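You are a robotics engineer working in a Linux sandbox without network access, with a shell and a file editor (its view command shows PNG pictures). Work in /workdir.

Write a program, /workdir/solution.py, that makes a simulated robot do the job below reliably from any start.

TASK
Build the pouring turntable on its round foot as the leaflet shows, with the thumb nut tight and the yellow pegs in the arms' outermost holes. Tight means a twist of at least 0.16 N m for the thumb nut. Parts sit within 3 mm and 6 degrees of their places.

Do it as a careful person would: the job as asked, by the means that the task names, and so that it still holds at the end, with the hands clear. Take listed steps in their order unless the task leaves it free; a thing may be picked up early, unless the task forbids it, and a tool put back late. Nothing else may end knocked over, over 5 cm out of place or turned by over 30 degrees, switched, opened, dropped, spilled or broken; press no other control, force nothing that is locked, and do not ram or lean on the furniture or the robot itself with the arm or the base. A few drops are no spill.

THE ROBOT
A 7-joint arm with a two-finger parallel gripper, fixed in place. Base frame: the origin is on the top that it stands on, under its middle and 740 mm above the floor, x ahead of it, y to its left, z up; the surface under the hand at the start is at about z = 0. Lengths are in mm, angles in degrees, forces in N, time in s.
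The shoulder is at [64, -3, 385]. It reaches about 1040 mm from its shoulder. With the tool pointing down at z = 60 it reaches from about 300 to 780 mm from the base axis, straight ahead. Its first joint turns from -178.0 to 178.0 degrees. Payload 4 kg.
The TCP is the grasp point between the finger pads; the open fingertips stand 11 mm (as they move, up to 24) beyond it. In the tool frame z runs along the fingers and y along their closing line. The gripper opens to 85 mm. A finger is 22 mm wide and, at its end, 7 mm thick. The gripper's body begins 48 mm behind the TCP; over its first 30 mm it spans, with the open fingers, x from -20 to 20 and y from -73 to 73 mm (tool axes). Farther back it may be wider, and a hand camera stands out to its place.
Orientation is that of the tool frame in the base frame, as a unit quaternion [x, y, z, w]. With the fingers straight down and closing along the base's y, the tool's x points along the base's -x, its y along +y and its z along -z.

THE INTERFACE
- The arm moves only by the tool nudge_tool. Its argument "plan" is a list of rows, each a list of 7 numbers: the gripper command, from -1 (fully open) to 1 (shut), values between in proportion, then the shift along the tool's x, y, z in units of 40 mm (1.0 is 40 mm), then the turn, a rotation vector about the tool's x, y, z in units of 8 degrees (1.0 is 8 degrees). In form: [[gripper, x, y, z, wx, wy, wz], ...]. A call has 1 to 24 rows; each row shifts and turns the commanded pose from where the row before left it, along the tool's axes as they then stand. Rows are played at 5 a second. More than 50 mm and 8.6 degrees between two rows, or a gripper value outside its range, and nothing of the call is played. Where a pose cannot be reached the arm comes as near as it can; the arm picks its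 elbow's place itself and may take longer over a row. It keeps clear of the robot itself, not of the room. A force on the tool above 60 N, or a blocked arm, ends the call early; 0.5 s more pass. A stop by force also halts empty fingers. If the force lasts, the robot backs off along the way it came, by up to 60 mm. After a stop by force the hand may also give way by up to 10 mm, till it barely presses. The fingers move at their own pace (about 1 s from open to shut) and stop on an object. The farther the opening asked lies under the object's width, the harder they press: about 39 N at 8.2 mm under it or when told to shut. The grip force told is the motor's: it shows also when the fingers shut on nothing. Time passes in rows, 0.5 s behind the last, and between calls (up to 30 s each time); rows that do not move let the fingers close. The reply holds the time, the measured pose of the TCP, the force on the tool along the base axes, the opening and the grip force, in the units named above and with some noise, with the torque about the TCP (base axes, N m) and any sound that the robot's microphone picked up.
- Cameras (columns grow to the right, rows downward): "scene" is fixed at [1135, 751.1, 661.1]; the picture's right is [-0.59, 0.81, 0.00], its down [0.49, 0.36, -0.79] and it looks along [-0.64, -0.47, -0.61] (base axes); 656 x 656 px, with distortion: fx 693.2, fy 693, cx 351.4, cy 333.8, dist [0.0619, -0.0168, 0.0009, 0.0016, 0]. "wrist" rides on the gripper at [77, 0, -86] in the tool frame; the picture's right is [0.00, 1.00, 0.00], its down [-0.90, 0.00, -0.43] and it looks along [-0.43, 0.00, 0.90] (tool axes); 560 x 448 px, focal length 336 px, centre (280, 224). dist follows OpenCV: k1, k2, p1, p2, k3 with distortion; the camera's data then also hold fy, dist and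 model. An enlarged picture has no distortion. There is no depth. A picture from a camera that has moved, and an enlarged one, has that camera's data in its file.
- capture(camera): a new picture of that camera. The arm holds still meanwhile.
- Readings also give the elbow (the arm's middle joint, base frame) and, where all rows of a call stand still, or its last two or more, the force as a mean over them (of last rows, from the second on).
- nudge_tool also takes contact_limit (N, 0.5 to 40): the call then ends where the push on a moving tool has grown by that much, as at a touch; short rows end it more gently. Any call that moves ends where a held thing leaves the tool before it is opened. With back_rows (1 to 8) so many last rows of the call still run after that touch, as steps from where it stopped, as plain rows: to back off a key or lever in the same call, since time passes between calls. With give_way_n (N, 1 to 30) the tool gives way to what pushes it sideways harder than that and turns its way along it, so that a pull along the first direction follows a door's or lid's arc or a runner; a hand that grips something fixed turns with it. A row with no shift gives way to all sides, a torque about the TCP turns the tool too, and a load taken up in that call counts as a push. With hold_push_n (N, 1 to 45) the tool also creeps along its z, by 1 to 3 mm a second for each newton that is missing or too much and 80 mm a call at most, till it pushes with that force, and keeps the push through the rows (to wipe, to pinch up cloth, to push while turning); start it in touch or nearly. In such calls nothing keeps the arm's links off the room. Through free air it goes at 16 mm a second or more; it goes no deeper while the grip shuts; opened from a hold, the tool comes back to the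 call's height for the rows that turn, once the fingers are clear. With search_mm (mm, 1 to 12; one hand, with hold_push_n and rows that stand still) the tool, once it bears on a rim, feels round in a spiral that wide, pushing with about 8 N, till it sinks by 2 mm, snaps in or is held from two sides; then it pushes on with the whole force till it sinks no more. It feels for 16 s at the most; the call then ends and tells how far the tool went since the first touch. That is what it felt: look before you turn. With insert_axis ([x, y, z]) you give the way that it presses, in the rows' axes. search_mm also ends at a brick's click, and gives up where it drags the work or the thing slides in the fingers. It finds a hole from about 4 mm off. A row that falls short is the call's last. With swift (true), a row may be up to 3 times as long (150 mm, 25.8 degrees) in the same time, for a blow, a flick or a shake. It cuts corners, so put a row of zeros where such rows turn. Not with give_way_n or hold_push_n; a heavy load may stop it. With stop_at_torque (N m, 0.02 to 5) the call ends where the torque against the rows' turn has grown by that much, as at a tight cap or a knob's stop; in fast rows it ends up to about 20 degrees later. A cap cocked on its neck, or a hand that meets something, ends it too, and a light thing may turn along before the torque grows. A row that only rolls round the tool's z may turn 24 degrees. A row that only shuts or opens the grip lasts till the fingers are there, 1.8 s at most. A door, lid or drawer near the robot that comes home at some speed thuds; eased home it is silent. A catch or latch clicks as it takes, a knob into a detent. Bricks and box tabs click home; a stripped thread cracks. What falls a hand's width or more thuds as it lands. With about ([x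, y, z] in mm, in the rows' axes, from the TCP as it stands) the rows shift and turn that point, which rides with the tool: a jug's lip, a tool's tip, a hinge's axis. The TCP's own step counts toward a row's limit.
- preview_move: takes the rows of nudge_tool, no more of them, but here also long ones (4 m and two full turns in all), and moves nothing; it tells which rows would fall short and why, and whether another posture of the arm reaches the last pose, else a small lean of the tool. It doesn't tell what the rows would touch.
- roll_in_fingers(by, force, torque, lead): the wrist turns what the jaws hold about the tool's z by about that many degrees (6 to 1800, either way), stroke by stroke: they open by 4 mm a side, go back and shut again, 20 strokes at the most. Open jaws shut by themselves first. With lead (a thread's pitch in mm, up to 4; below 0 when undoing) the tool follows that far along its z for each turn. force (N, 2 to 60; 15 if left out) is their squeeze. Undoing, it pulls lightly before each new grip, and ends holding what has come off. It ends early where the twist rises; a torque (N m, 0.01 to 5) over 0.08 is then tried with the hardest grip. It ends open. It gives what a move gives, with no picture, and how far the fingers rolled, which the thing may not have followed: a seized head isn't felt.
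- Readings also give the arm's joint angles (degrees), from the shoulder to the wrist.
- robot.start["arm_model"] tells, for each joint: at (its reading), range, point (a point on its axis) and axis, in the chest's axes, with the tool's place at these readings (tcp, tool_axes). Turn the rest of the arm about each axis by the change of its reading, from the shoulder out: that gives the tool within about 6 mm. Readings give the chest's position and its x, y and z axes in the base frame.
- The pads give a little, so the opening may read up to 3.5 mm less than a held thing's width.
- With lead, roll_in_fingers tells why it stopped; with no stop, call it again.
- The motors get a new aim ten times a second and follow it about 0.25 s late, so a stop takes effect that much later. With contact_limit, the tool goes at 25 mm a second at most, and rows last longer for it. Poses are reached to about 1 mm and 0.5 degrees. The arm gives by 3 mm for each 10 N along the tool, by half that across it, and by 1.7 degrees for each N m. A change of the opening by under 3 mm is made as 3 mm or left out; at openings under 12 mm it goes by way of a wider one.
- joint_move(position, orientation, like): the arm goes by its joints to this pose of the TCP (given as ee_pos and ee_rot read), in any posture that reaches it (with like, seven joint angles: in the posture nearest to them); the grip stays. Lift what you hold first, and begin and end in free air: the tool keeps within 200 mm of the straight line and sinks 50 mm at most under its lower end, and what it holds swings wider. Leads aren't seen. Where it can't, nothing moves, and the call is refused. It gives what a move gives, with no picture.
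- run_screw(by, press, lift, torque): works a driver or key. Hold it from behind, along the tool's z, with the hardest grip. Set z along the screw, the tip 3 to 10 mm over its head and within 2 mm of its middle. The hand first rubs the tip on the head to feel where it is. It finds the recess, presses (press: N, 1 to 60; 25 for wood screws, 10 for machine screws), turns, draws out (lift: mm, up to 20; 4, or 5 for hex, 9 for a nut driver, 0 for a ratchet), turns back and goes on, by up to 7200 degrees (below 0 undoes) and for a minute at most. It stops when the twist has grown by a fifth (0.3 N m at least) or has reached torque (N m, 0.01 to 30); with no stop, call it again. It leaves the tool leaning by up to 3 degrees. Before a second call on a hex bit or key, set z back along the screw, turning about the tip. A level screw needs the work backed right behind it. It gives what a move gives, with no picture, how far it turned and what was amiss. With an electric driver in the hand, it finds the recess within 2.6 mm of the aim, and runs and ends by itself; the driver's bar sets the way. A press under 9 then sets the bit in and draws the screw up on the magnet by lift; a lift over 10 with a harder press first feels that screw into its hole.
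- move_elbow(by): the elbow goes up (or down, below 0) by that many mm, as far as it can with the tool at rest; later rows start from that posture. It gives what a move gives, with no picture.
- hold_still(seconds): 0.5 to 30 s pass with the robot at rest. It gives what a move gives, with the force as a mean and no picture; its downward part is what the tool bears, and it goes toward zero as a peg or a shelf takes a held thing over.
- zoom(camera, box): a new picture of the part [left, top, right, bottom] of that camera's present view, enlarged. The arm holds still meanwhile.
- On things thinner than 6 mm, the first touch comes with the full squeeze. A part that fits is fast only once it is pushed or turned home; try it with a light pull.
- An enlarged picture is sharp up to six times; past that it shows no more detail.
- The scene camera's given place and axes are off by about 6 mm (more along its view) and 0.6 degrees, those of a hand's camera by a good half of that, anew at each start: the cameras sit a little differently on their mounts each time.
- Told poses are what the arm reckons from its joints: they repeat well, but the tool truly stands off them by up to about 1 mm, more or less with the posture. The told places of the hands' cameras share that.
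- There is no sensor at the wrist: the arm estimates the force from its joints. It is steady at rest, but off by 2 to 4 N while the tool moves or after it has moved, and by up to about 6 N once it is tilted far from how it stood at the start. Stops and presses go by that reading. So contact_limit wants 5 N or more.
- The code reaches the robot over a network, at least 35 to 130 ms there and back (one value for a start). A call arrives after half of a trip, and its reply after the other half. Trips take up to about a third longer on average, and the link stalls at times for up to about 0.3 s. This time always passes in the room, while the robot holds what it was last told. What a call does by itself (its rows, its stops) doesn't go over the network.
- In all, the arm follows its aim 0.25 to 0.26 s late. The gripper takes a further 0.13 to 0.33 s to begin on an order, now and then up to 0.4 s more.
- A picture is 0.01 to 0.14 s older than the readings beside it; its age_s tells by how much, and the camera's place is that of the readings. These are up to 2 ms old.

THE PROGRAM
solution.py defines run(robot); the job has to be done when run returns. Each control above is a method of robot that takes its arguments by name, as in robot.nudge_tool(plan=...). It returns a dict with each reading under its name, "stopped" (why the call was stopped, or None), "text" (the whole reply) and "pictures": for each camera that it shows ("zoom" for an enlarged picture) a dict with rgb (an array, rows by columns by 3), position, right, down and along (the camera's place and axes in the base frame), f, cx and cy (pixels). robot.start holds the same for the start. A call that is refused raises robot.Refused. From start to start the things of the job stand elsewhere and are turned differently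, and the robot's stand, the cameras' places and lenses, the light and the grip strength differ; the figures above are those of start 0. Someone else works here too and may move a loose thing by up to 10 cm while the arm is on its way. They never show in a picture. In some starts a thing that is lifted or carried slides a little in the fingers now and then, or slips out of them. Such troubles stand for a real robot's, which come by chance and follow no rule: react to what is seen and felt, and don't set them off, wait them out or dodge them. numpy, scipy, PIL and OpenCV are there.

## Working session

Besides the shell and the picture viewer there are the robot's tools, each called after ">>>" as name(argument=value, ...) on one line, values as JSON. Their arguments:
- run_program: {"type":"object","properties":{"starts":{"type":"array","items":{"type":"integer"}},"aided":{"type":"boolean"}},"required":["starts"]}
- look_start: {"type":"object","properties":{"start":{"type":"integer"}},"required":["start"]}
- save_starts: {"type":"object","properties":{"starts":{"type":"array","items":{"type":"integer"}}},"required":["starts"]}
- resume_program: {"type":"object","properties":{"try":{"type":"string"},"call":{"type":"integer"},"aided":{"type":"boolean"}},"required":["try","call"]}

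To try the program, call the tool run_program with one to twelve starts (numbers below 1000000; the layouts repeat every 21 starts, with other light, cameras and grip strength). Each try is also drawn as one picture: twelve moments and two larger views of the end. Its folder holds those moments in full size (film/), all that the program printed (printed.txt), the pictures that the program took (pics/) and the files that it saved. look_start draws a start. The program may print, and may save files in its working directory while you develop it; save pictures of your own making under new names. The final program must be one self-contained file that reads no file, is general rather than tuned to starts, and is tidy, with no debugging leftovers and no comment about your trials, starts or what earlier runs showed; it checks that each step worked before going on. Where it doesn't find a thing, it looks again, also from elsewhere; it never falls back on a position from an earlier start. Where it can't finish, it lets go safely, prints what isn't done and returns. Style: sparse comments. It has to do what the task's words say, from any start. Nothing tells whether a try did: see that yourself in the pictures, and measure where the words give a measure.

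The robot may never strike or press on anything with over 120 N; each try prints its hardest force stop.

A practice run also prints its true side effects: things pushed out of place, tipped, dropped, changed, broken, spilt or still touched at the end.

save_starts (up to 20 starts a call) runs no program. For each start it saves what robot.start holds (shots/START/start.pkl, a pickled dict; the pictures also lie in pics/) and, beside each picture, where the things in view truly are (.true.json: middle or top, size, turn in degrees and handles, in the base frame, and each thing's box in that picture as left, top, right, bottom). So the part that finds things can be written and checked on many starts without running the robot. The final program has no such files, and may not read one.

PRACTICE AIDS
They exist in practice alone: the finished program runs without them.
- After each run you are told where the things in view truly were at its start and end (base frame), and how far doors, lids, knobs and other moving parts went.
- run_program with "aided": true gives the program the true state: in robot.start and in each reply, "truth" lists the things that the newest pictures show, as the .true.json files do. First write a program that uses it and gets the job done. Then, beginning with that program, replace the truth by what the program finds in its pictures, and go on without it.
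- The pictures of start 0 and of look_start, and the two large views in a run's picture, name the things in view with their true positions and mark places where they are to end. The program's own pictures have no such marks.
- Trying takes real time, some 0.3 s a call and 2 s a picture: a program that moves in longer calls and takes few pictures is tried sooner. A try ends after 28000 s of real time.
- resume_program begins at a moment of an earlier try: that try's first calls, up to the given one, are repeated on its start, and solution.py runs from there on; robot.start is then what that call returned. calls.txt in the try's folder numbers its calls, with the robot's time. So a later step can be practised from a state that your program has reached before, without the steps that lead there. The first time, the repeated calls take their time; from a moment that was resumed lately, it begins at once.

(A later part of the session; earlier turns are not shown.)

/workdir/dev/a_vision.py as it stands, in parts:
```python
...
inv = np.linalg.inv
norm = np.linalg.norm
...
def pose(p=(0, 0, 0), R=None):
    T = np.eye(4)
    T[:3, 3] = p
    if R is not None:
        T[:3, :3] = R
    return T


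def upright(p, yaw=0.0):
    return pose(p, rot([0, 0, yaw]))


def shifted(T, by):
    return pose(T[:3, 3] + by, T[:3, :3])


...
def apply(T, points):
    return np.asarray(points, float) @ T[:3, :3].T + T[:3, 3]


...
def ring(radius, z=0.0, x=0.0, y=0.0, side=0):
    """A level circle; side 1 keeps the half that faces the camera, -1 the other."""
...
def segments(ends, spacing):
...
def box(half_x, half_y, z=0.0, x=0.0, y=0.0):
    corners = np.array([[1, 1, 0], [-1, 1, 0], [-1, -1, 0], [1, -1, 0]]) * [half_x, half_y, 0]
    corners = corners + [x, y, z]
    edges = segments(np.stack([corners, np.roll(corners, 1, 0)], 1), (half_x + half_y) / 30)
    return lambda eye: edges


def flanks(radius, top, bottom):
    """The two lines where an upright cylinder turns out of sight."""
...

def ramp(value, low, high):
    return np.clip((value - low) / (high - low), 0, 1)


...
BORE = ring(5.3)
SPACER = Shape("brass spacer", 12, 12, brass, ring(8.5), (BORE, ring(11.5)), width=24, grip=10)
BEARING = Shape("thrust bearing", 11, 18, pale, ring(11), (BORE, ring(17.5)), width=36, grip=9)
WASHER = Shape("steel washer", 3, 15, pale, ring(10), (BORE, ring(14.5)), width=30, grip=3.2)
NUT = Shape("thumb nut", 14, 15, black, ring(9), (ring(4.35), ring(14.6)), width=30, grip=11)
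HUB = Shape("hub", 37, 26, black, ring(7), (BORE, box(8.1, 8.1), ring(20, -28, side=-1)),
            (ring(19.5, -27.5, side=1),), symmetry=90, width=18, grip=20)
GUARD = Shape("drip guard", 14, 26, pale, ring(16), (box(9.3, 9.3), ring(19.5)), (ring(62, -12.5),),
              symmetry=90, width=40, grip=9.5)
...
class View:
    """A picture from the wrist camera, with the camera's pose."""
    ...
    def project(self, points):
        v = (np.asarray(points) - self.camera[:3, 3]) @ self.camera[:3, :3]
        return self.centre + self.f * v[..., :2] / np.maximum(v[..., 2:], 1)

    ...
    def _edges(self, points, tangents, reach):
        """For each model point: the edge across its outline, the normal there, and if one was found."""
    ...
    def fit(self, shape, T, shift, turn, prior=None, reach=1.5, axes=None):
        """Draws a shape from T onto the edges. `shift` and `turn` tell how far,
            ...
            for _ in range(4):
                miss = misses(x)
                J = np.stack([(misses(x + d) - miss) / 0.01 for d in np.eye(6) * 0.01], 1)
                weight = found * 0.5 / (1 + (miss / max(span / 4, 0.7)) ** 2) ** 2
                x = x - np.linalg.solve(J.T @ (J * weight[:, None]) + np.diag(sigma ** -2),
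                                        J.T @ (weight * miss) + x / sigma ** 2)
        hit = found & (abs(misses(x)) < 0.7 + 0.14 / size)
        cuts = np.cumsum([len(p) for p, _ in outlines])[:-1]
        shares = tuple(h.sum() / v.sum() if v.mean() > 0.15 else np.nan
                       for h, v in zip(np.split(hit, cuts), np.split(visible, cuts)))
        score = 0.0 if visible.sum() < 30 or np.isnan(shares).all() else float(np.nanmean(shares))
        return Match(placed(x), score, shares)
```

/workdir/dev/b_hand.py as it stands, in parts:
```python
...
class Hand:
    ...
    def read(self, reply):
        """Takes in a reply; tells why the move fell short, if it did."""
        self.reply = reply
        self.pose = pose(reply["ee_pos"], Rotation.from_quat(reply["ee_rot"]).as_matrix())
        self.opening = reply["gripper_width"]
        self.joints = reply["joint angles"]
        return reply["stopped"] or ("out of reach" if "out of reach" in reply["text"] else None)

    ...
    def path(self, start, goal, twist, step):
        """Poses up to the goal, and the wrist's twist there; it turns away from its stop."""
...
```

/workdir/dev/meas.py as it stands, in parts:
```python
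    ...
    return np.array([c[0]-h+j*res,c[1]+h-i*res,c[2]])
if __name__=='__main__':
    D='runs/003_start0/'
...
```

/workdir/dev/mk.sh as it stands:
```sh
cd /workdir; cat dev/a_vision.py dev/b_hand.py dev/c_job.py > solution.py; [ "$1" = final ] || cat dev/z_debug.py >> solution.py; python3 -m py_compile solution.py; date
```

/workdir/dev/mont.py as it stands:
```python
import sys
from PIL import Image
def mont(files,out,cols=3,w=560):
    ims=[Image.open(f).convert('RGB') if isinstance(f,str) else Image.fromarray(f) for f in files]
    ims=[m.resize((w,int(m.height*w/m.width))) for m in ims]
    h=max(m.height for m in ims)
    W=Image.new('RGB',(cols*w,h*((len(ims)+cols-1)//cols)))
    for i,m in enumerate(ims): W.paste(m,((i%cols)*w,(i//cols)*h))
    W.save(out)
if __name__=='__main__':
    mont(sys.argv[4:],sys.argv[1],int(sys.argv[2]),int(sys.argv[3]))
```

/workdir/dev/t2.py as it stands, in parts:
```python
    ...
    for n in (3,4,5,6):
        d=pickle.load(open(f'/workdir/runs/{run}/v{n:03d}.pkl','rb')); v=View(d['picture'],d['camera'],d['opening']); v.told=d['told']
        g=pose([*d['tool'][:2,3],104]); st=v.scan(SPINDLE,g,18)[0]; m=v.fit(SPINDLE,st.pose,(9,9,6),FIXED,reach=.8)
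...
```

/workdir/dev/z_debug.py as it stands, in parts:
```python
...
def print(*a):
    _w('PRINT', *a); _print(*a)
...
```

```bash
cd /workdir; grep -n -B5 -A6 'left the tool' runs/012_start15/log.txt runs/012_start0/log.txt | grep -v 'scan\|fit ' | cut -c1-260; cat runs/012_start15/printed.txt | tail -30; ls runs/012_start15 | grep -v '^[ov][0-9]'
```

```text
runs/012_start15/log.txt-159-  >> t 120.1 [107.1, 265.2, 56.6] yaw 80 F [1.7, 0.2, -0.2] w 49.9 j [74, 46, -7, 130, 24, 13, -23] 
runs/012_start15/log.txt-160-  >> t 121.6 [107.2, 266.0, 38.8] yaw 80 F [0.1, 0.3, 1.7] w 49.9 j [75, 49, -5, 130, 24, 10, -24] 
runs/012_start15/log.txt-161-  >> t 123.4 [107.2, 266.3, 38.9] yaw 80 F [0.2, -0.2, 0.6] w 40.0 j [74, 49, -6, 130, 24, 10, -24] 
runs/012_start15/log.txt-162-* picked drip guard 40.0 [-0.02  0.69  0.02] lean 9.5 bend 9.7
runs/012_start15/log.txt:163:  >> t 124.7 [107.0, 266.1, 63.7] yaw 80 F [0.3, 0.2, -1.0] w 28.8 j [73, 45, -8, 130, 23, 14, -23] !! ['stopped in row 3: the held thing left the tool; the commanded pose is now the measured one']
runs/012_start15/log.txt:164:PRINT drip guard: the hand did not get there (stopped in row 3: the held thing left the tool; the commanded pose is now the measured one)
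runs/012_start15/log.txt-165-  >> t 126.4 [107.0, 266.2, 63.6] yaw 80 F [0.3, 0.4, -1.3] w 49.9 j [73, 45, -8, 130, 23, 14, -23] 
runs/012_start15/log.txt-166-  >> t 128.2 [106.9, 265.8, 175.0] yaw 80 F [-0.9, 0.8, 0.3] w 49.9 j [63, 27, -20, 127, 15, 36, -16] 
runs/012_start15/log.txt-167-  >> t 132.5 [560.0, 318.6, 324.0] yaw 90 F [0.3, -0.8, 0.6] w 85.2 j [25, 43, -16, 58, 11, 79, 50] 
runs/012_start15/log.txt-168-  [v23 t=132.5 real=99 off=[-0.86  1.03  0.09] noise=0.085 light=165]
runs/012_start15/log.txt-169-  >> t 135.6 [229.7, 340.2, 325.6] yaw 90 F [0.9, -0.2, 0.2] w 85.2 j [44, 16, -24, 104, 7, 60, 18] 
runs/012_start15/log.txt-170-  [v24 t=135.6 real=101 off=[-1.13  1.11 -0.09] noise=0.077 light=154]
--
runs/012_start15/log.txt-300-  >> t 240.2 [171.3, 413.4, 51.6] yaw -7 F [0.0, -0.5, 0.8] w 40.4 j [79, 49, 7, 110, -16, 20, -66] 
runs/012_start15/log.txt-301-  >> t 241.3 [171.4, 413.3, 40.9] yaw -7 F [-0.4, 0.5, 0.3] w 40.4 j [79, 51, 6, 110, -16, 19, -66] 
runs/012_start15/log.txt-302-  >> t 242.7 [170.8, 413.6, 41.1] yaw -7 F [-0.2, -0.6, -0.4] w 28.3 j [79, 51, 7, 110, -16, 19, -66] 
runs/012_start15/log.txt-303-* picked steel washer 28.3 [-0.41  0.61  0.42] lean 0.0 bend 18.5
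runs/012_start15/log.txt-304-  >> t 243.8 [170.7, 413.3, 65.7] yaw -7 F [0.5, 1.4, 0.2] w 28.3 j [80, 47, 8, 110, -16, 22, -67] 
runs/012_start15/log.txt:305:  >> t 246.3 [389.7, 247.3, 175.8] yaw 45 F [-0.5, 0.5, 0.6] w 0.0 j [34, 32, -3, 110, 3, 36, 5] !! ['stopped in row 11: the held thing left the tool; the commanded pose is now the measured one']
runs/012_start15/log.txt:306:PRINT steel washer: the hand did not get there (stopped in row 11: the held thing left the tool; the commanded pose is now the measured one)
runs/012_start15/log.txt-307-  >> t 247.9 [389.8, 247.2, 175.7] yaw 45 F [-0.4, 1.0, 0.0] w 40.0 j [34, 32, -3, 110, 3, 36, 4] 
runs/012_start15/log.txt-308-  >> t 248.6 [389.8, 247.2, 175.7] yaw 45 F [-0.3, 0.9, -0.2] w 40.0 j [34, 32, -3, 110, 3, 36, 4] 
runs/012_start15/log.txt-309-  >> t 251.8 [559.7, 320.0, 324.8] yaw 90 F [0.1, 1.2, 0.6] w 85.2 j [26, 43, -13, 57, 9, 79, 51] 
runs/012_start15/log.txt-310-  [v41 t=251.8 real=212 off=[-0.73  0.96 -0.02] noise=0.088 light=145]
runs/012_start15/log.txt-311-  >> t 254.8 [230.9, 339.4, 324.9] yaw 90 F [0.2, 0.9, -0.6] w 85.2 j [46, 16, -21, 104, 6, 60, 19] 
runs/012_start15/log.txt-312-  [v42 t=254.8 real=214 off=[-0.76  1.08 -0.14] noise=0.084 light=143]
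--
runs/012_start0/log.txt-203-  >> t 158.2 [779.9, 240.9, 52.7] yaw 106 F [-1.1, -1.9, 1.0] w 42.0 j [21, 81, 14, 26, -15, 65, 91] 
runs/012_start0/log.txt-204-  >> t 159.7 [779.6, 241.0, 34.8] yaw 106 F [0.5, -2.3, 0.8] w 42.0 j [21, 82, 14, 25, -15, 64, 91] 
runs/012_start0/log.txt-205-  >> t 161.5 [779.7, 240.6, 35.5] yaw 106 F [-0.1, -2.4, 1.1] w 32.9 j [20, 82, 14, 25, -15, 65, 91] 
runs/012_start0/log.txt-206-* picked short arm 32.9 [-0.26 -0.53  0.59] lean 8.0 bend 63.9
runs/012_start0/log.txt-207-  >> t 162.8 [780.0, 240.5, 59.7] yaw 106 F [-0.4, -1.4, -0.7] w 32.9 j [20, 80, 14, 25, -15, 67, 91] 
runs/012_start0/log.txt:208:  >> t 164.4 [767.9, 237.4, 174.2] yaw 103 F [0.1, -0.6, -1.1] w 0.0 j [22, 70, 16, 29, -16, 74, 89] !! ['stopped in row 4: the held thing left the tool; the commanded pose is now the measured one']
runs/012_start0/log.txt:209:PRINT short arm: the hand did not get there (stopped in row 4: the held thing left the tool; the commanded pose is now the measured one)
runs/012_start0/log.txt-210-  >> t 165.9 [767.9, 237.5, 174.4] yaw 103 F [-0.1, -1.0, 0.3] w 42.5 j [22, 70, 16, 29, -16, 74, 89] 
runs/012_start0/log.txt-211-  >> t 166.7 [767.6, 237.8, 175.4] yaw 103 F [-0.4, -1.0, 0.5] w 42.5 j [22, 70, 16, 29, -16, 74, 89] 
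runs/012_start0/log.txt-212-  >> t 169.7 [765.4, 236.9, 296.1] yaw 103 F [-0.2, -1.2, 0.5] w 85.2 j [18, 71, 19, 2, -19, 98, 84] !! ['out of reach, approached as far as the arm can: row 4 (row 4: joint 4 at its end (1 is at the shoulder); short by 29.0 mm and 
runs/012_start0/log.txt-213-PRINT short arm: the hand did not get there (out of reach)
runs/012_start0/log.txt-214-  >> t 170.5 [765.4, 236.9, 296.2] yaw 103 F [0.0, -1.3, 0.5] w 85.2 j [18, 71, 19, 2, -19, 98, 84] 
runs/012_start0/log.txt-215-  >> t 171.2 [765.4, 237.0, 296.1] yaw 103 F [-0.1, -1.2, 0.5] w 85.2 j [18, 71, 19, 2, -19, 98, 84] 
thrust bearing: the fingers missed the thrust bearing
drip guard: the hand did not get there (stopped in row 3: the held thing left the tool; the commanded pose is now the measured one)
steel washer: the hand did not get there (stopped in row 11: the held thing left the tool; the commanded pose is now the measured one)
steel washer: the fingers missed the steel washer
steel washer: the fingers missed the steel washer
steel washer: the fingers missed the steel washer
steel washer: the fingers missed the steel washer
steel washer: the fingers missed the steel washer
Not done: the steel washer is not in place
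calls.txt
film
film.png
log.txt
pics
printed.txt
solution.py
```

```bash
cd /workdir; sed -n '309,345p' runs/012_start15/log.txt | cut -c1-200; sed -n '170,182p' runs/012_start15/log.txt | cut -c1-200; grep -n 'fit v.* drip guard' runs/012_start15/log.txt | head; grep -n -A3 '^ *4[0-9]\b' runs/012_start15/calls.txt | head -5; head -5 runs/012_start15/calls.txt | cut -c1-200
```

```text
  >> t 251.8 [559.7, 320.0, 324.8] yaw 90 F [0.1, 1.2, 0.6] w 85.2 j [26, 43, -13, 57, 9, 79, 51] 
  [v41 t=251.8 real=212 off=[-0.73  0.96 -0.02] noise=0.088 light=145]
  >> t 254.8 [230.9, 339.4, 324.9] yaw 90 F [0.2, 0.9, -0.6] w 85.2 j [46, 16, -21, 104, 6, 60, 19] 
  [v42 t=254.8 real=214 off=[-0.76  1.08 -0.14] noise=0.084 light=143]
    scan v41 steel washer: [340. 324.  20.]@0=0.65 [590. -61.  20.]@0=0.37
    scan v42 steel washer: [328. 325.  20.]@0=0.85 [ 86. 409.  20.]@0=0.54
  >> t 257.9 [327.6, 324.8, 174.8] yaw 51 F [0.8, 0.7, -0.6] w 60.4 j [45, 33, -6, 109, 6, 36, -5] 
  [v43 t=257.9 real=216 off=[-0.86  0.77  0.11] noise=0.034 light=198]
    scan v43 steel washer: [335. 326.  20.]@0=0.61
    fit v43 steel washer: [333.18 323.54  11.34] yaw 0.0 tilt 0.0 score 0.80 [0.69 0.91]
    fit v43 steel washer: [333.28 323.67  11.89] yaw 0.0 tilt 0.0 score 0.74 [0.57 0.91]
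  >> t 259.8 [333.3, 324.5, 43.3] yaw 50 F [0.1, -0.2, 1.6] w 40.4 j [47, 50, -3, 111, 8, 18, -7] 
  >> t 261.0 [333.3, 323.7, 32.0] yaw 50 F [0.3, 0.6, 0.6] w 40.4 j [47, 52, -2, 110, 8, 16, -7] 
  >> t 262.6 [333.4, 323.8, 32.9] yaw 50 F [0.2, 0.6, 0.1] w 0.0 j [47, 52, -2, 111, 8, 16, -7] 
* picked steel washer 0.0 [0.12 0.13 0.49] lean 0.0 bend 16.8
PRINT steel washer: the fingers missed the steel washer
  >> t 264.1 [333.4, 323.8, 32.9] yaw 50 F [0.2, 0.6, -0.1] w 40.0 j [47, 52, -2, 111, 8, 16, -7] 
  >> t 266.3 [333.4, 323.9, 176.4] yaw 50 F [-0.2, 0.7, -0.5] w 40.0 j [45, 33, -6, 109, 6, 37, -5] 
  >> t 269.4 [560.3, 319.6, 325.8] yaw 90 F [1.1, -0.7, 1.0] w 85.2 j [25, 44, -14, 57, 10, 80, 51] 
  [v44 t=269.4 real=223 off=[-0.96  1.21  0.02] noise=0.088 light=146]
  >> t 272.4 [230.3, 339.0, 324.8] yaw 90 F [0.3, 1.0, -0.2] w 85.2 j [45, 16, -22, 104, 7, 60, 19] 
  [v45 t=272.4 real=225 off=[-0.54  1.05 -0.22] noise=0.084 light=147]
    scan v44 steel washer: [340. 323.  20.]@0=0.60 [626.   5.  20.]@0=0.35
    scan v45 steel washer: [327. 325.  20.]@0=0.87 [ 85. 409.  20.]@0=0.54
  >> t 275.6 [327.2, 325.9, 174.8] yaw 51 F [0.2, -0.4, -0.2] w 60.4 j [45, 33, -7, 109, 7, 36, -6] 
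  [v46 t=275.6 real=227 off=[-0.75  0.83  0.05] noise=0.034 light=181]
    scan v46 steel washer: [335. 326.  20.]@0=0.60
    fit v46 steel washer: [332.19 322.56   7.17] yaw 0.0 tilt 0.0 score 0.82 [0.76 0.87]
  >> t 277.5 [333.0, 322.1, 38.9] yaw 50 F [0.2, -0.9, 0.9] w 40.4 j [46, 51, -3, 111, 9, 17, -8] 
  >> t 278.7 [332.2, 323.1, 27.7] yaw 50 F [-0.5, 0.1, 0.1] w 40.4 j [47, 53, -3, 110, 9, 16, -8] 
  >> t 280.2 [332.2, 323.1, 27.7] yaw 50 F [-0.5, -0.5, 0.6] w 0.0 j [47, 53, -3, 110, 9, 16, -9] 
* picked steel washer 0.0 [0.01 0.54 0.01] lean 0.0 bend 16.0
PRINT steel washer: the fingers missed the steel washer
  >> t 281.8 [332.2, 323.1, 27.7] yaw 50 F [-0.5, -0.3, 0.7] w 40.0 j [47, 53, -3, 110, 9, 16, -9] 
  >> t 283.9 [331.9, 322.9, 175.0] yaw 49 F [-0.2, 0.0, 0.9] w 40.0 j [44, 34, -7, 109, 7, 37, -6] 
  >> t 287.1 [559.9, 318.7, 325.6] yaw 90 F [-1.2, -0.9, 0.7] w 84.8 j [25, 43, -16, 58, 11, 79, 50] 
  [v47 t=287.1 real=233 off=[-0.41  0.97  0.25] noise=0.088 light=146]
  [v24 t=135.6 real=101 off=[-1.13  1.11 -0.09] noise=0.077 light=154]
    scan v23 drip guard: [593. -55.  23.]@9=0.37 [535. -27.  23.]@0=0.30
    scan v24 drip guard: [106. 259.  23.]@0=0.84 [174. 417.  23.]@0=0.43
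  >> t 139.3 [106.1, 264.0, 95.4] yaw 80 F [0.3, 0.0, 1.2] w 70.0 j [70, 40, -13, 130, 22, 21, -22] 
  [v25 t=139.3 real=104 off=[-0.6   0.83  0.05] noise=0.038 light=187]
    scan v25 drip guard: [106. 261.  23.]@2=0.84
    fit v25 drip guard: [106.31 261.01  24.3 ] yaw 0.9 tilt 0.0 score 0.86 [1.   0.72  nan]
    fit v25 drip guard: [106.16 260.28  23.05] yaw 1.1 tilt 0.0 score 0.53 [1.   0.54 0.04]
  >> t 141.3 [107.1, 264.1, 54.5] yaw 80 F [-1.2, 0.7, 0.8] w 49.9 j [73, 47, -8, 130, 25, 14, -24] 
  >> t 142.7 [106.6, 264.0, 36.5] yaw 80 F [0.2, 1.4, 0.3] w 49.9 j [75, 50, -6, 129, 25, 11, -25] 
  >> t 144.6 [106.9, 264.4, 36.7] yaw 80 F [1.7, -0.8, -0.1] w 40.0 j [75, 50, -5, 129, 25, 11, -25] 
* picked drip guard 40.0 [ 0.06  0.24 -0.06] lean 10.0 bend 10.0
  >> t 145.7 [106.6, 264.9, 61.4] yaw 80 F [0.7, 0.6, -1.2] w 40.0 j [73, 46, -8, 130, 24, 15, -24] 
158:    fit v22 drip guard: [106.56 261.93  25.22] yaw 3.3 tilt 0.0 score 0.87 [0.86 0.87  nan]
176:    fit v25 drip guard: [106.31 261.01  24.3 ] yaw 0.9 tilt 0.0 score 0.86 [1.   0.72  nan]
177:    fit v25 drip guard: [106.16 260.28  23.05] yaw 1.1 tilt 0.0 score 0.53 [1.   0.54 0.04]
187:    fit v26 drip guard: [429.8  155.97 131.03] yaw -16.1 tilt 0.8 score 0.65 [1.   0.86 0.08]
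188:    fit v26 drip guard: [429.79 155.87 131.09] yaw -15.9 tilt 0.3 score 0.60 [1.   0.77 0.04]
206:    fit v29 drip guard: [466.4  225.64  75.91] yaw 73.7 tilt 0.6 score 0.76 [0.64 0.64 1.  ]
40:40 66.8 s zoom
41:41 68.2 s nudge_tool
42:42 69.6 s nudge_tool
43:43 71.5 s nudge_tool
44:44 72.6 s nudge_tool
1 3.8 s nudge_tool
2 3.8 s capture
3 6.8 s nudge_tool
4 6.8 s capture
5 10.1 s nudge_tool
```

View /workdir/runs/012_start0/film.png

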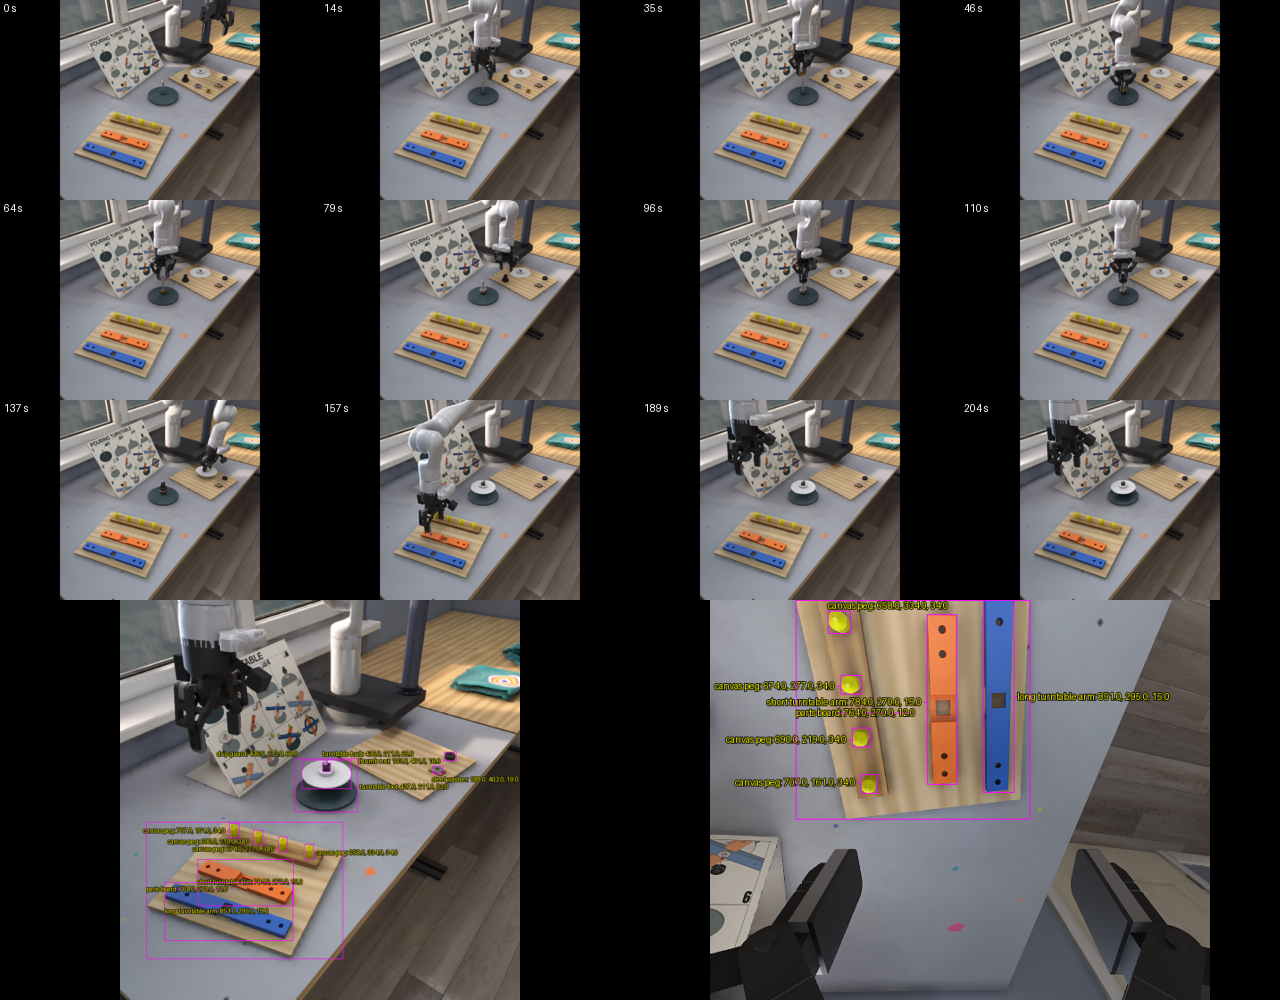

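```bash
cd /workdir; f() { grep -B1 "held $2" runs/012_start$1/log.txt | grep -o 'fit v[0-9]*' | tail -1 | awk -v s=$1 '{printf "runs/012_start%s/o%03d.jpg ", s, substr($2,2)}'; }; L="$(f 9 'drip') $(f 4 'drip') $(f 15 'short') $(f 15 'long') $(f 9 'peg') runs/012_start15/o043.jpg"; echo $L; python3 dev/mont.py /tmp/m.png 2 560 $L; grep -h 'fit v.* crossed' runs/012_start4/log.txt runs/012_start9/log.txt
```

```text
runs/012_start9/o020.jpg runs/012_start4/o023.jpg runs/012_start15/o031.jpg runs/012_start15/o036.jpg runs/012_start9/o063.jpg runs/012_start15/o043.jpg
    fit v45 crossed arms: [400.45 224.31  86.41] yaw 135.6 tilt 0.1 score 0.87 [0.94 0.9  1.   1.   0.8  0.72 0.72]
    fit v50 crossed arms: [400.67 224.37  86.2 ] yaw 135.5 tilt 0.2 score 0.88 [0.91 0.81 1.   0.97 0.82 0.82 0.82]
    fit v55 crossed arms: [400.69 224.39  86.2 ] yaw 135.8 tilt 0.1 score 0.87 [0.94 0.81 1.   0.93 0.8  0.82 0.78]
    fit v60 crossed arms: [400.61 224.3   85.9 ] yaw 135.7 tilt 0.2 score 0.89 [0.9  0.82 0.97 0.97 0.82 0.8  0.95]
    fit v42 crossed arms: [411.77 269.38  86.02] yaw 180.0 tilt 0.1 score 0.86 [0.76 0.92 1.   0.88 0.97 0.82 0.65]
    fit v47 crossed arms: [411.95 270.02  86.47] yaw -179.7 tilt 0.2 score 0.79 [0.63 0.81 0.99 0.8  0.78 0.8  0.7 ]
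    fit v52 crossed arms: [412.08 269.66  86.27] yaw -179.8 tilt 0.2 score 0.83 [0.75 0.82 1.   0.82 0.88 0.8  0.75]
    fit v57 crossed arms: [411.65 269.8   86.41] yaw -179.9 tilt 0.2 score 0.73 [0.46 0.82 1.   0.88 0.57 0.78 0.62]
    fit v58 crossed arms: [411.78 269.83  86.43] yaw -179.8 tilt 0.2 score 0.74 [0.53 0.82 0.99 0.85 0.55 0.8  0.65]
```

View /tmp/m.png

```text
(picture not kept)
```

```bash
cd /workdir; cp -r dev dev_bak1; python3 - <<'EOF'
import re
p='dev/a_vision.py'; s=open(p).read()
s=s.replace('''def ramp(value, low, high):''','''def square_exit(half, top, bottom):
    """As much of a square hole's lower edge as shows through it."""
    points, tangents = box(half, half, bottom)(None)

    def outline(eye):
        at_top = points + (eye - points) * (top - bottom) / (eye[2] - bottom)
        shows = abs(at_top[:, :2]).max(1) < half - 0.7
        return points[shows], tangents[shows]
    return outline


def peg_profile(eye):
    """A peg on its side with its pin along x, as it covers the plane through its axis."""
    widen = norm(eye[1:]) / eye[2]
    pieces = ((-20, 2, -9, 9), (-9, 9, 13, 9), (15, 4, 23, 4))
    return segments([[(x0, side * r0 * widen, 0), (x1, side * r1 * widen, 0)]
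                     for x0, r0, x1, r1 in pieces for side in (1, -1)], 0.6)


def ramp(value, low, high):''')
s=s.replace("shares = tuple(h.sum() / v.sum() if v.mean() > 0.15 else np.nan","shares = tuple(h.sum() / v.sum() if v.sum() > 0.15 * len(v) + 3 else np.nan")
open(p,'w').write(s)
EOF
cat > dev/t3.py <<'EOF'
import sys,pickle,re; sys.path.insert(0,'/workdir')
exec(open('/workdir/dev/a_vision.py').read())
np.set_printoptions(suppress=True,linewidth=200,precision=2)
from dataclasses import replace
def load(run,n):
    d=pickle.load(open(f'/workdir/runs/{run}/v{n:03d}.pkl','rb')); v=View(d['picture'],d['camera'],d['opening']); v.tool=d['tool']; return v
def fits(run,name):
    out={}
    for l in open(f'/workdir/runs/{run}/log.txt'):
        m=re.match(r'\s+fit v(\d+) '+name+r': \[(.*?)\] yaw (\S+)',l)
        if m: out[int(m[1])]=upright([float(x) for x in m[2].split()],float(m[3]))
    return out
def scanr(v,T,mk,vals):
    eye=apply(inv(T),v.camera[:3,3]); res=[]
    for a in vals:
        p,t=mk(a)(eye); e,n,vis,f=v._edges(apply(T,p),t@T[:3,:3].T,3)
        miss=abs(((v.project(apply(T,p))-e)*n).sum(1))
        res.append((f&(miss<0.8)).sum()/max(vis.sum(),15))
    res=np.array(res); 
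    pk=[(round(float(vals[i]),2),round(float(res[i]),2)) for i in range(1,len(vals)-1) if res[i]>=res[i-1] and res[i]>res[i+1] and res[i]>.4]
    return pk
if __name__=='__main__':
  G=replace(GUARD,outlines=(box(9.3,9.3),),extras=(square_exit(9.3,0,-14),))
  for s in (0,4,9,15):
    run=f'012_start{s}'
    for n,T in fits(run,'drip guard').items():
        v=load(run,n)
        best=max((v.fit(G,shifted(T,[a,b,0]),(3,3,3),(0,0,3),prior=T) for a in(-.6,0,.6) for b in (-.6,0,.6)),key=lambda m:m.score); T2=best.pose
        print(s,n,(T2-T)[:3,3],T2[2,3].round(1),np.array(best.shares),'\n   disc far z',scanr(v,T2,lambda z:ring(62,z,side=-1),np.arange(-15,-8,.2)),'disc near z',scanr(v,T2,lambda z:ring(62,z,side=1),np.arange(-15,-8,.2)),
          'boss base',scanr(v,T2,lambda z:ring(20,z,side=1),np.arange(-15,-8,.2)),'boss r near',scanr(v,T2,lambda r:ring(r,0,side=1),np.arange(18,22,.1)),'far',scanr(v,T2,lambda r:ring(r,0,side=-1),np.arange(18,22,.1)))
EOF
python3 dev/t3.py
```

```text
0 19 [-0.08 -0.33 -0.5 ] 22.4 [1. 1.] 
   disc far z [(-11.8, 0.91)] disc near z [] boss base [] boss r near [(19.6, 0.42), (20.2, 0.42)] far [(19.1, 0.63), (19.5, 0.69)]
0 20 [0.24 0.1  0.26] 129.3 [0.93 1.  ] 
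   disc far z [(-11.6, 0.8)] disc near z [] boss base [] boss r near [(19.2, 0.59)] far [(19.2, 0.73)]
0 23 [-1.29  0.4  -1.68] 73.1 [0.61 0.75] 
   disc far z [] disc near z [] boss base [] boss r near [] far [(19.1, 0.43)]
4 19 [-0.25 -1.65 -2.15] 23.6 [1. 1.] 
   disc far z [(-11.4, 0.73)] disc near z [] boss base [] boss r near [(20.1, 0.49)] far [(19.5, 0.59), (19.7, 0.65)]
4 22 [-0.44 -1.21 -1.83] 23.6 [1.   0.98] 
   disc far z [(-11.6, 0.59), (-11.2, 0.53)] disc near z [] boss base [(-12.4, 0.41)] boss r near [(19.9, 0.59)] far [(19.5, 0.79)]
4 23 [-0.01  0.03  0.06] 128.4 [1. 1.] 
   disc far z [(-11.4, 0.88)] disc near z [] boss base [(-11.4, 0.47)] boss r near [(20.3, 0.48)] far [(19.2, 0.5), (19.4, 0.48)]
4 26 [ 0.65 -1.27 -2.13] 74.0 [0.76 0.39] 
   disc far z [(-10.6, 0.8)] disc near z [] boss base [] boss r near [(18.9, 0.61), (20.1, 0.71)] far [(19.5, 0.69), (20.1, 0.74)]
9 19 [-0.25 -1.69 -2.16] 23.7 [1. 1.] 
   disc far z [(-11.8, 0.96)] disc near z [] boss base [(-12.0, 0.44)] boss r near [(19.2, 0.59), (20.2, 0.66)] far [(19.6, 0.68)]
9 20 [-0.1  -2.13 -1.33] 128.1 [0.98 1.  ] 
   disc far z [(-11.2, 0.96)] disc near z [] boss base [] boss r near [(19.4, 0.72), (20.5, 0.46)] far [(19.4, 0.93)]
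9 23 [-0.04 -0.88 -0.41] 75.6 [0.87 0.67] 
   disc far z [(-11.8, 0.92)] disc near z [] boss base [] boss r near [(19.2, 0.49), (20.2, 0.54)] far [(18.8, 0.41), (19.5, 0.56)]
15 22 [-0.18 -1.36 -2.14] 23.1 [1. 1.] 
   disc far z [(-11.4, 1.0)] disc near z [] boss base [] boss r near [(19.9, 0.46), (20.1, 0.49)] far [(19.1, 0.78), (19.8, 0.85)]
15 25 [-0.02 -0.07 -0.09] 23.0 [1. 1.] 
   disc far z [(-11.4, 1.0)] disc near z [] boss base [] boss r near [(20.1, 0.54)] far [(19.1, 0.75), (19.8, 0.91)]
15 26 [-0.08 -0.14 -0.17] 130.9 [1. 1.] 
   disc far z [(-11.2, 0.92)] disc near z [] boss base [] boss r near [(19.5, 0.66)] far [(19.1, 0.78), (19.6, 0.54)]
15 29 [-2.05 -2.04 -4.57] 71.3 [0.57 0.62] 
   disc far z [(-10.4, 0.47)] disc near z [] boss base [] boss r near [] far []
```

```bash
cd /workdir; grep -h 'roll\|twist' runs/012_start4/log.txt runs/012_start9/log.txt | cut -c1-420; python3 - <<'EOF'
import json,glob,numpy as np,pickle
s0=pickle.load(open('/workdir/shots/0/start.pkl','rb')); m=s0['arm_model']; print(m['range'], m['point'], m['tcp'])
for s in range(20):
    f=glob.glob(f'/workdir/shots/{s}/pics/*scene.true.json')[0]; th=json.load(open(f))['things']
    d={}
    for t in th: d.setdefault(t['name'],[]).append(np.array(t['centre'][:2]))
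    F=d['turntable foot'][0]
    g=lambda n: (d[n][0].astype(int).tolist(), int(np.linalg.norm(d[n][0]-F))) if n in d else None
    print(s,F,'peg',int(min(np.linalg.norm(p-F) for p in d['canvas peg'])),'sp',g('brass spacer'),'be',g('thrust bearing'),'hub',g('turntable hub'),'nut',g('thumb nut'),'wa',g('steel washer'))
EOF
```

```text
  >> t 338.9 [400.5, 224.9, 123.1] yaw 173 F [0.7, 0.6, 1.0] w 44.7 j [66, 48, 50, 115, -55, 44, -168] !! ['fingers rolled: 970.0', 'strokes: 6']
  >> t 400.0 [400.9, 224.8, 121.1] yaw 173 F [0.4, 0.9, 0.0] w 44.7 j [65, 48, 49, 115, -56, 43, -167] !! ['fingers rolled: 720.0', 'strokes: 5']
  >> t 454.1 [400.1, 224.4, 121.7] yaw -54 F [-0.4, 0.4, 0.2] w 44.7 j [44, 39, 16, 115, -23, 27, -64] !! ['fingers rolled: 450.0', 'strokes: 5', 'stopped: the twist at the wrist rose to the torque asked for']
  >> t 328.8 [411.9, 269.4, 128.5] yaw -173 F [-1.7, -2.6, -0.3] w 44.8 j [68, 49, 49, 108, -51, 47, -165] !! ['fingers rolled: 960.0', 'strokes: 6']
  >> t 388.9 [411.9, 269.4, 126.7] yaw -173 F [-0.5, -0.5, 2.3] w 42.9 j [68, 49, 48, 107, -50, 47, -165] !! ['fingers rolled: 720.0', 'strokes: 5']
  >> t 457.9 [411.6, 269.5, 124.4] yaw -103 F [-1.4, -0.8, 0.5] w 43.2 j [57, 44, 30, 107, -34, 38, -108] !! ['fingers rolled: 682.0', 'strokes: 6', 'stopped: the twist at the wrist rose to the torque asked for']
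[[-175.0, 175.0], [-126.0, 126.0], [-175.0, 175.0], [2.0, 145.0], [-175.0, 175.0], [-117.0, 117.0], [-175.0, 175.0]] [[60.0, 0.0, -128.3], [64.4, -3.1, 0.0], [110.6, 52.6, 197.7], [145.8, 114.9, 395.6], [224.3, 283.4, 301.2], [267.0, 367.6, 253.0], [266.8, 367.8, 85.6]] [266.9, 367.9, -56.5]
0 [437. 211.] peg 246 sp ([273, 385], 239) be ([262, 316], 204) hub ([248, 227], 189) nut ([103, 401], 384) wa ([188, 403], 314)
1 [451. 271.] peg 194 sp ([198, 422], 294) be ([200, 352], 263) hub ([204, 262], 247) nut ([28, 405], 443) wa ([110, 423], 373)
2 [410. 261.] peg 241 sp ([229, 405], 231) be ([221, 336], 203) hub ([210, 246], 200) nut ([59, 416], 383) wa ([143, 421], 311)
3 [479. 218.] peg 210 sp ([260, 389], 277) be ([250, 320], 250) hub ([236, 231], 243) nut ([91, 405], 430) wa ([175, 408], 358)
4 [401. 225.] peg 248 sp ([226, 415], 258) be ([226, 345], 212) hub ([227, 255], 176) nut ([56, 405], 389) wa ([139, 420], 326)
5 [424. 251.] peg 226 sp ([222, 406], 254) be ([214, 336], 226) hub ([203, 247], 221) nut ([52, 416], 406) wa ([136, 421], 334)
6 [468. 261.] peg 221 sp ([286, 398], 227) be ([276, 329], 203) hub ([263, 240], 206) nut ([116, 412], 383) wa ([200, 415], 309)
7 [420. 227.] peg 243 sp ([244, 424], 264) be ([240, 354], 220) hub ([235, 264], 188) nut ([74, 423], 397) wa ([157, 433], 334)
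8 [426. 190.] peg 202 sp ([230, 408], 293) be ([223, 338], 251) hub ([213, 248], 220) nut ([60, 416], 430) wa ([144, 422], 365)
9 [412. 269.] peg 242 sp ([235, 393], 216) be ([224, 324], 195) hub ([210, 235], 204) nut ([65, 409], 374) wa ([150, 411], 298)
10 [469. 253.] peg 215 sp ([236, 394], 272) be ([226, 325], 253) hub ([212, 236], 257) nut ([67, 410], 431) wa ([151, 412], 355)
11 [405. 224.] peg 259 sp ([227, 409], 256) be ([224, 339], 214) hub ([220, 249], 186) nut ([57, 406], 392) wa ([140, 418], 328)
12 [436. 264.] peg 211 sp ([242, 386], 229) be ([232, 317], 210) hub ([218, 228], 220) nut ([73, 401], 387) wa ([157, 404], 312)
13 [462. 256.] peg 222 sp ([242, 399], 262) be ([231, 330], 242) hub ([218, 241], 244) nut ([72, 415], 421) wa ([156, 417], 345)
14 [413. 251.] peg 250 sp ([238, 416], 240) be ([238, 346], 199) hub ([238, 256], 175) nut ([68, 406], 378) wa ([151, 421], 312)
15 [466. 225.] peg 228 sp ([257, 396], 270) be ([247, 327], 241) hub ([235, 238], 231) nut ([87, 409], 421) wa ([171, 413], 349)
16 [447. 201.] peg 216 sp ([246, 377], 267) be ([230, 309], 242) hub ([208, 222], 239) nut ([78, 408], 423) wa ([163, 403], 348)
17 [435. 223.] peg 211 sp ([267, 424], 261) be ([268, 354], 212) hub ([270, 264], 170) nut ([97, 410], 386) wa ([180, 427], 326)
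18 [413. 253.] peg 246 sp ([227, 408], 242) be ([225, 338], 206) hub ([222, 249], 191) nut ([57, 404], 386) wa ([140, 416], 317)
19 [434. 231.] peg 225 sp ([209, 412], 288) be ([209, 342], 250) hub ([209, 252], 225) nut ([39, 403], 430) wa ([122, 417], 363)
```

```bash
cd /workdir; cat > dev/t4.py <<'EOF'
exec(open('/workdir/dev/t3.py').read().split("if __name__")[0])
def info(run):
    """view number -> (kind, shape name, pose)"""
    out=[]; last=None
    for l in open(f'/workdir/runs/{run}/log.txt'):
        m=re.match(r'\s+fit v(\d+) (.*?): \[(.*?)\] yaw (\S+)',l)
        if m: last=(int(m[1]),m[2],upright([float(x) for x in m[3].split()],float(m[4])))
        if l.startswith('* picked') and last: out.append(('board',)+last+(None,))
        m=re.match(r'\* held .*expected \[(.*?)\] moved',l)
        if m: out.append(('held',)+last+(np.array([float(x) for x in m[1].split()]),))
    return out
def rnd(r,h,b=BORE): return (b,ring(r-.5),ring(r,-h+.5,side=1))
NEW={'brass spacer':(SPACER,rnd(12,12),21),'thrust bearing':(BEARING,rnd(18,11),20),'steel washer':(WASHER,rnd(15,3),20),'thumb nut':(NUT,(ring(4.35),ring(14.6),ring(15,-13.5,side=1)),23),
 'hub':(HUB,(BORE,box(8.1,8.1),ring(19.5,-27.5,side=1),ring(20,-36.5,side=1),flanks(20,-28.5,-36)),46)}
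if __name__=='__main__':
 for name,(S,edges,top) in NEW.items():
  N=replace(S,outlines=edges,extras=())
  print(name)
  for s in (0,4,9,15):
    run=f'012_start{s}'
    for kind,n,nm,T,exp in info(run):
        if nm!=name: continue
        v=load(run,n); ray=T[:3,3]-v.camera[:3,3]; ray/=-ray[2]
        z0=top if kind=='board' else apply(v.tool,exp)[2]
        if name=='steel washer' and T[2,3]<15: z0=3
        T0=shifted(T,ray*(T[2,3]-z0))
        row=[]
        for sh in (S,N):
            ms=[v.fit(sh,shifted(T0,ray*d),(5,5,5),(0,0,3 if S.symmetry else 0),prior=T0) for d in (-3,0,3)]
            row.append(np.array([m.pose[2,3]-z0 for m in ms]).round(1)); row.append(np.array(max(ms,key=lambda m:m.score).shares))
        Tb=max(ms,key=lambda m:m.score).pose
        print('  ',s,kind,n,*row, scanr(v,Tb,lambda z:ring(S.width/2 if S is not HUB else 20,z,side=1),np.arange(-S.height-2,-S.height+3,.2)))
EOF
python3 dev/t4.py
```

```text
brass spacer
   0 board 7 [-0.7 -0.7 -0.7] [1.   0.95] [-0.9 -0.8 -0.9] [1.   0.96 0.98] [(-11.6, 0.96)]
   0 held 8 [-0.8 -0.8 -0.8] [1.   0.91] [-0.8 -0.8 -0.8] [1.   0.91 0.97] [(-11.4, 0.76)]
   4 board 7 [0.4 0.4 0.4] [1. 1.] [0.2 0.2 0.2] [1. 1. 1.] [(-12.6, 0.48), (-11.4, 0.96)]
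   4 held 8 [0.8 0.8 0.8] [1.   0.93] [0.2 0.2 0.2] [1.   0.88 0.94] [(-11.4, 0.69)]
   9 board 7 [0.8 0.8 0.8] [1.   0.96] [-0.2 -0.2 -0.2] [1.   0.87 1.  ] [(-12.8, 0.44), (-11.4, 0.98)]
   9 held 8 [-0. -0. -0.] [1.   0.93] [-0.1 -0.1 -0.1] [1.   0.93 0.95] [(-11.4, 0.77)]
   15 board 7 [1.6 1.6 1.6] [1.   0.99] [0.2 0.2 0.1] [1.   0.86 1.  ] [(-11.6, 0.96)]
   15 held 8 [-1.4 -1.4 -1.4] [1.   0.89] [-1.5 -1.5 -1.5] [1.   0.89 0.97] [(-11.4, 0.9)]
thrust bearing
   0 board 11 [-1.3 -1.3 -1.3] [1.   0.93] [-1.3 -1.3 -1.3] [1.   0.93 0.61] [(-12.0, 0.4), (-10.6, 0.51)]
   0 held 12 [-0.3 -0.9 -0.9] [1.   0.95] [-0.8 -0.8 -0.8] [1.   0.95 0.9 ] [(-10.6, 0.79)]
   4 board 11 [0.2 0.2 0.2] [1. 1.] [0.1 0.1 0.1] [1.   1.   0.67] [(-12.2, 0.46), (-10.2, 0.49)]
   4 held 12 [0.2 0.2 0.2] [1.   0.98] [0.2 0.2 0.2] [1.   0.97 0.95] [(-10.4, 0.86)]
   9 board 11 [-0.4 -0.4 -0.4] [1. 1.] [-0.4 -0.4 -0.4] [1.   1.   0.83] [(-12.4, 0.5), (-12.0, 0.47), (-10.4, 0.64)]
   9 held 12 [ 2.4 -0.  -0. ] [1.   0.91] [0. 0. 0.] [1.   0.91 0.89] [(-10.6, 0.82)]
   15 board 11 [-0. -0. -0.] [1.   0.91] [-0.1 -0.1 -0.1] [1.   0.91 0.69] [(-10.2, 0.53)]
   15 board 14 [0.1 0.1 0.1] [1.   0.96] [0.1 0.1 0.1] [1.   0.96 0.51] [(-12.2, 0.47)]
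   15 held 15 [0.4 0.4 0.4] [1.   0.92] [0.3 0.3 0.3] [1.   0.92 0.67] [(-10.4, 0.5)]
steel washer
   4 board 37 [0.2 0.2 0.2] [1. 1.] [0.1 0.1 0.1] [1.  1.  0.8] [(-4.2, 0.48), (-2.4, 0.6), (-0.6, 0.98)]
   4 held 38 [0. 0. 0.] [1.   0.92] [-0.1 -0.1 -0.1] [1.   0.92 0.87] [(-2.4, 0.83), (-0.6, 0.67)]
   9 board 34 [0.2 0.2 0.2] [1.   0.97] [0.3 0.3 0.3] [1.   0.97 0.78] [(-4.0, 0.42), (-2.6, 0.72), (-0.6, 0.9)]
   9 held 35 [ 2.6 -0.3 -0.3] [0.98 0.9 ] [-0.2 -0.2 -0.2] [0.98 0.9  0.87] [(-2.6, 0.82), (-0.6, 0.76)]
   15 board 40 [0.4 0.4 0.4] [1.   0.96] [0.4 0.4 0.4] [1.   0.95 0.87] [(-2.4, 0.72), (-0.6, 0.88)]
   15 board 43 [-0.2 -0.2 -0.2] [1.   0.86] [-0.2 -0.2 -0.2] [1.   0.85 0.5 ] [(-0.4, 0.98)]
   15 board 46 [0.  0.1 0. ] [1.   0.89] [0. 0. 0.] [1.   0.89 0.5 ] [(-4.6, 0.43), (-0.6, 0.97)]
   15 board 49 [-0.3 -0.4 -0.3] [1.   0.88] [-0.4 -0.4 -0.4] [1.   0.89 0.45] [(-0.8, 0.93)]
   15 board 52 [-0.2 -0.2 -0.2] [1.   0.84] [-0.2 -0.2 -0.2] [1.   0.84 0.45] [(-0.8, 0.88), (-0.4, 0.88)]
   15 board 55 [-0.2 -0.3 -0.2] [1.   0.87] [-0.2 -0.2 -0.2] [1.   0.87 0.47] [(-4.8, 0.5), (-0.8, 0.97), (-0.4, 0.95)]
thumb nut
   4 board 41 [-0.5 -0.5 -0.5] [1.   0.89] [-0.5 -0.5 -0.5] [1.   0.9  0.82] [(-13.8, 0.42), (-13.2, 0.42)]
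   4 held 42 [-0.  -0.  -0.1] [1.   0.91] [-0.  -0.  -0.1] [1.   0.92 0.17] []
   9 board 38 [-0.8 -0.8 -0.8] [1.   0.73] [-0.9 -0.9 -0.9] [1.   0.74 0.72] [(-15.8, 0.43), (-13.4, 0.42), (-11.4, 0.52)]
   9 held 39 [-0.4 -0.4 -0.4] [0.97 0.8 ] [-0.4 -0.4 -0.4] [0.97 0.78 0.22] []
hub
   0 board 15 [ 0.7  0.6 -1.7] [1.   0.82 0.72 0.95] [-1.3 -1.3 -1.3] [1.   0.82 0.95 0.97 0.91] [(-38.8, 0.44), (-36.8, 0.93)]
   0 held 16 [-2.1 -2.1 -2.1] [1.   1.   0.28 0.98] [-1.4 -1.5 -1.5] [1.   1.   0.55 0.95 1.  ] [(-36.6, 0.9)]
   4 board 15 [1.4 1.4 1.3] [0.83 0.78 0.64 1.  ] [-0.8 -0.8 -0.8] [1.   0.94 0.91 0.96 0.91] [(-36.6, 0.9)]
   4 held 16 [-1.1 -1.1 -1.1] [1.   1.   0.25 0.98] [-0.6 -0.7 -0.6] [1.   1.   0.62 0.99  nan] [(-36.6, 0.82)]
   9 board 15 [1.5 1.4 1.3] [1.   0.82 0.6  0.95] [-0.9 -0.9 -0.9] [1.   1.   0.94 0.96 0.78] [(-38.4, 0.42), (-36.8, 0.86)]
   9 held 16 [ 1.1 -1.1 -1.1] [1.   0.99 0.06 0.83] [-0.5 -0.5 -0.5] [1.   0.99 0.47 0.97 1.  ] [(-36.6, 0.83)]
   15 board 18 [ 1.4  1.4 -1.1] [1.   1.   0.76 0.81] [-1. -1. -1.] [1.   1.   0.82 0.97 0.97] [(-36.8, 0.94)]
   15 held 19 [ 1.4 -1.1 -1.1] [1.   0.98 0.44 0.73] [-0.4 -0.4 -0.4] [0.9  0.84 0.64 0.97 1.  ] [(-36.4, 0.93)]
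```

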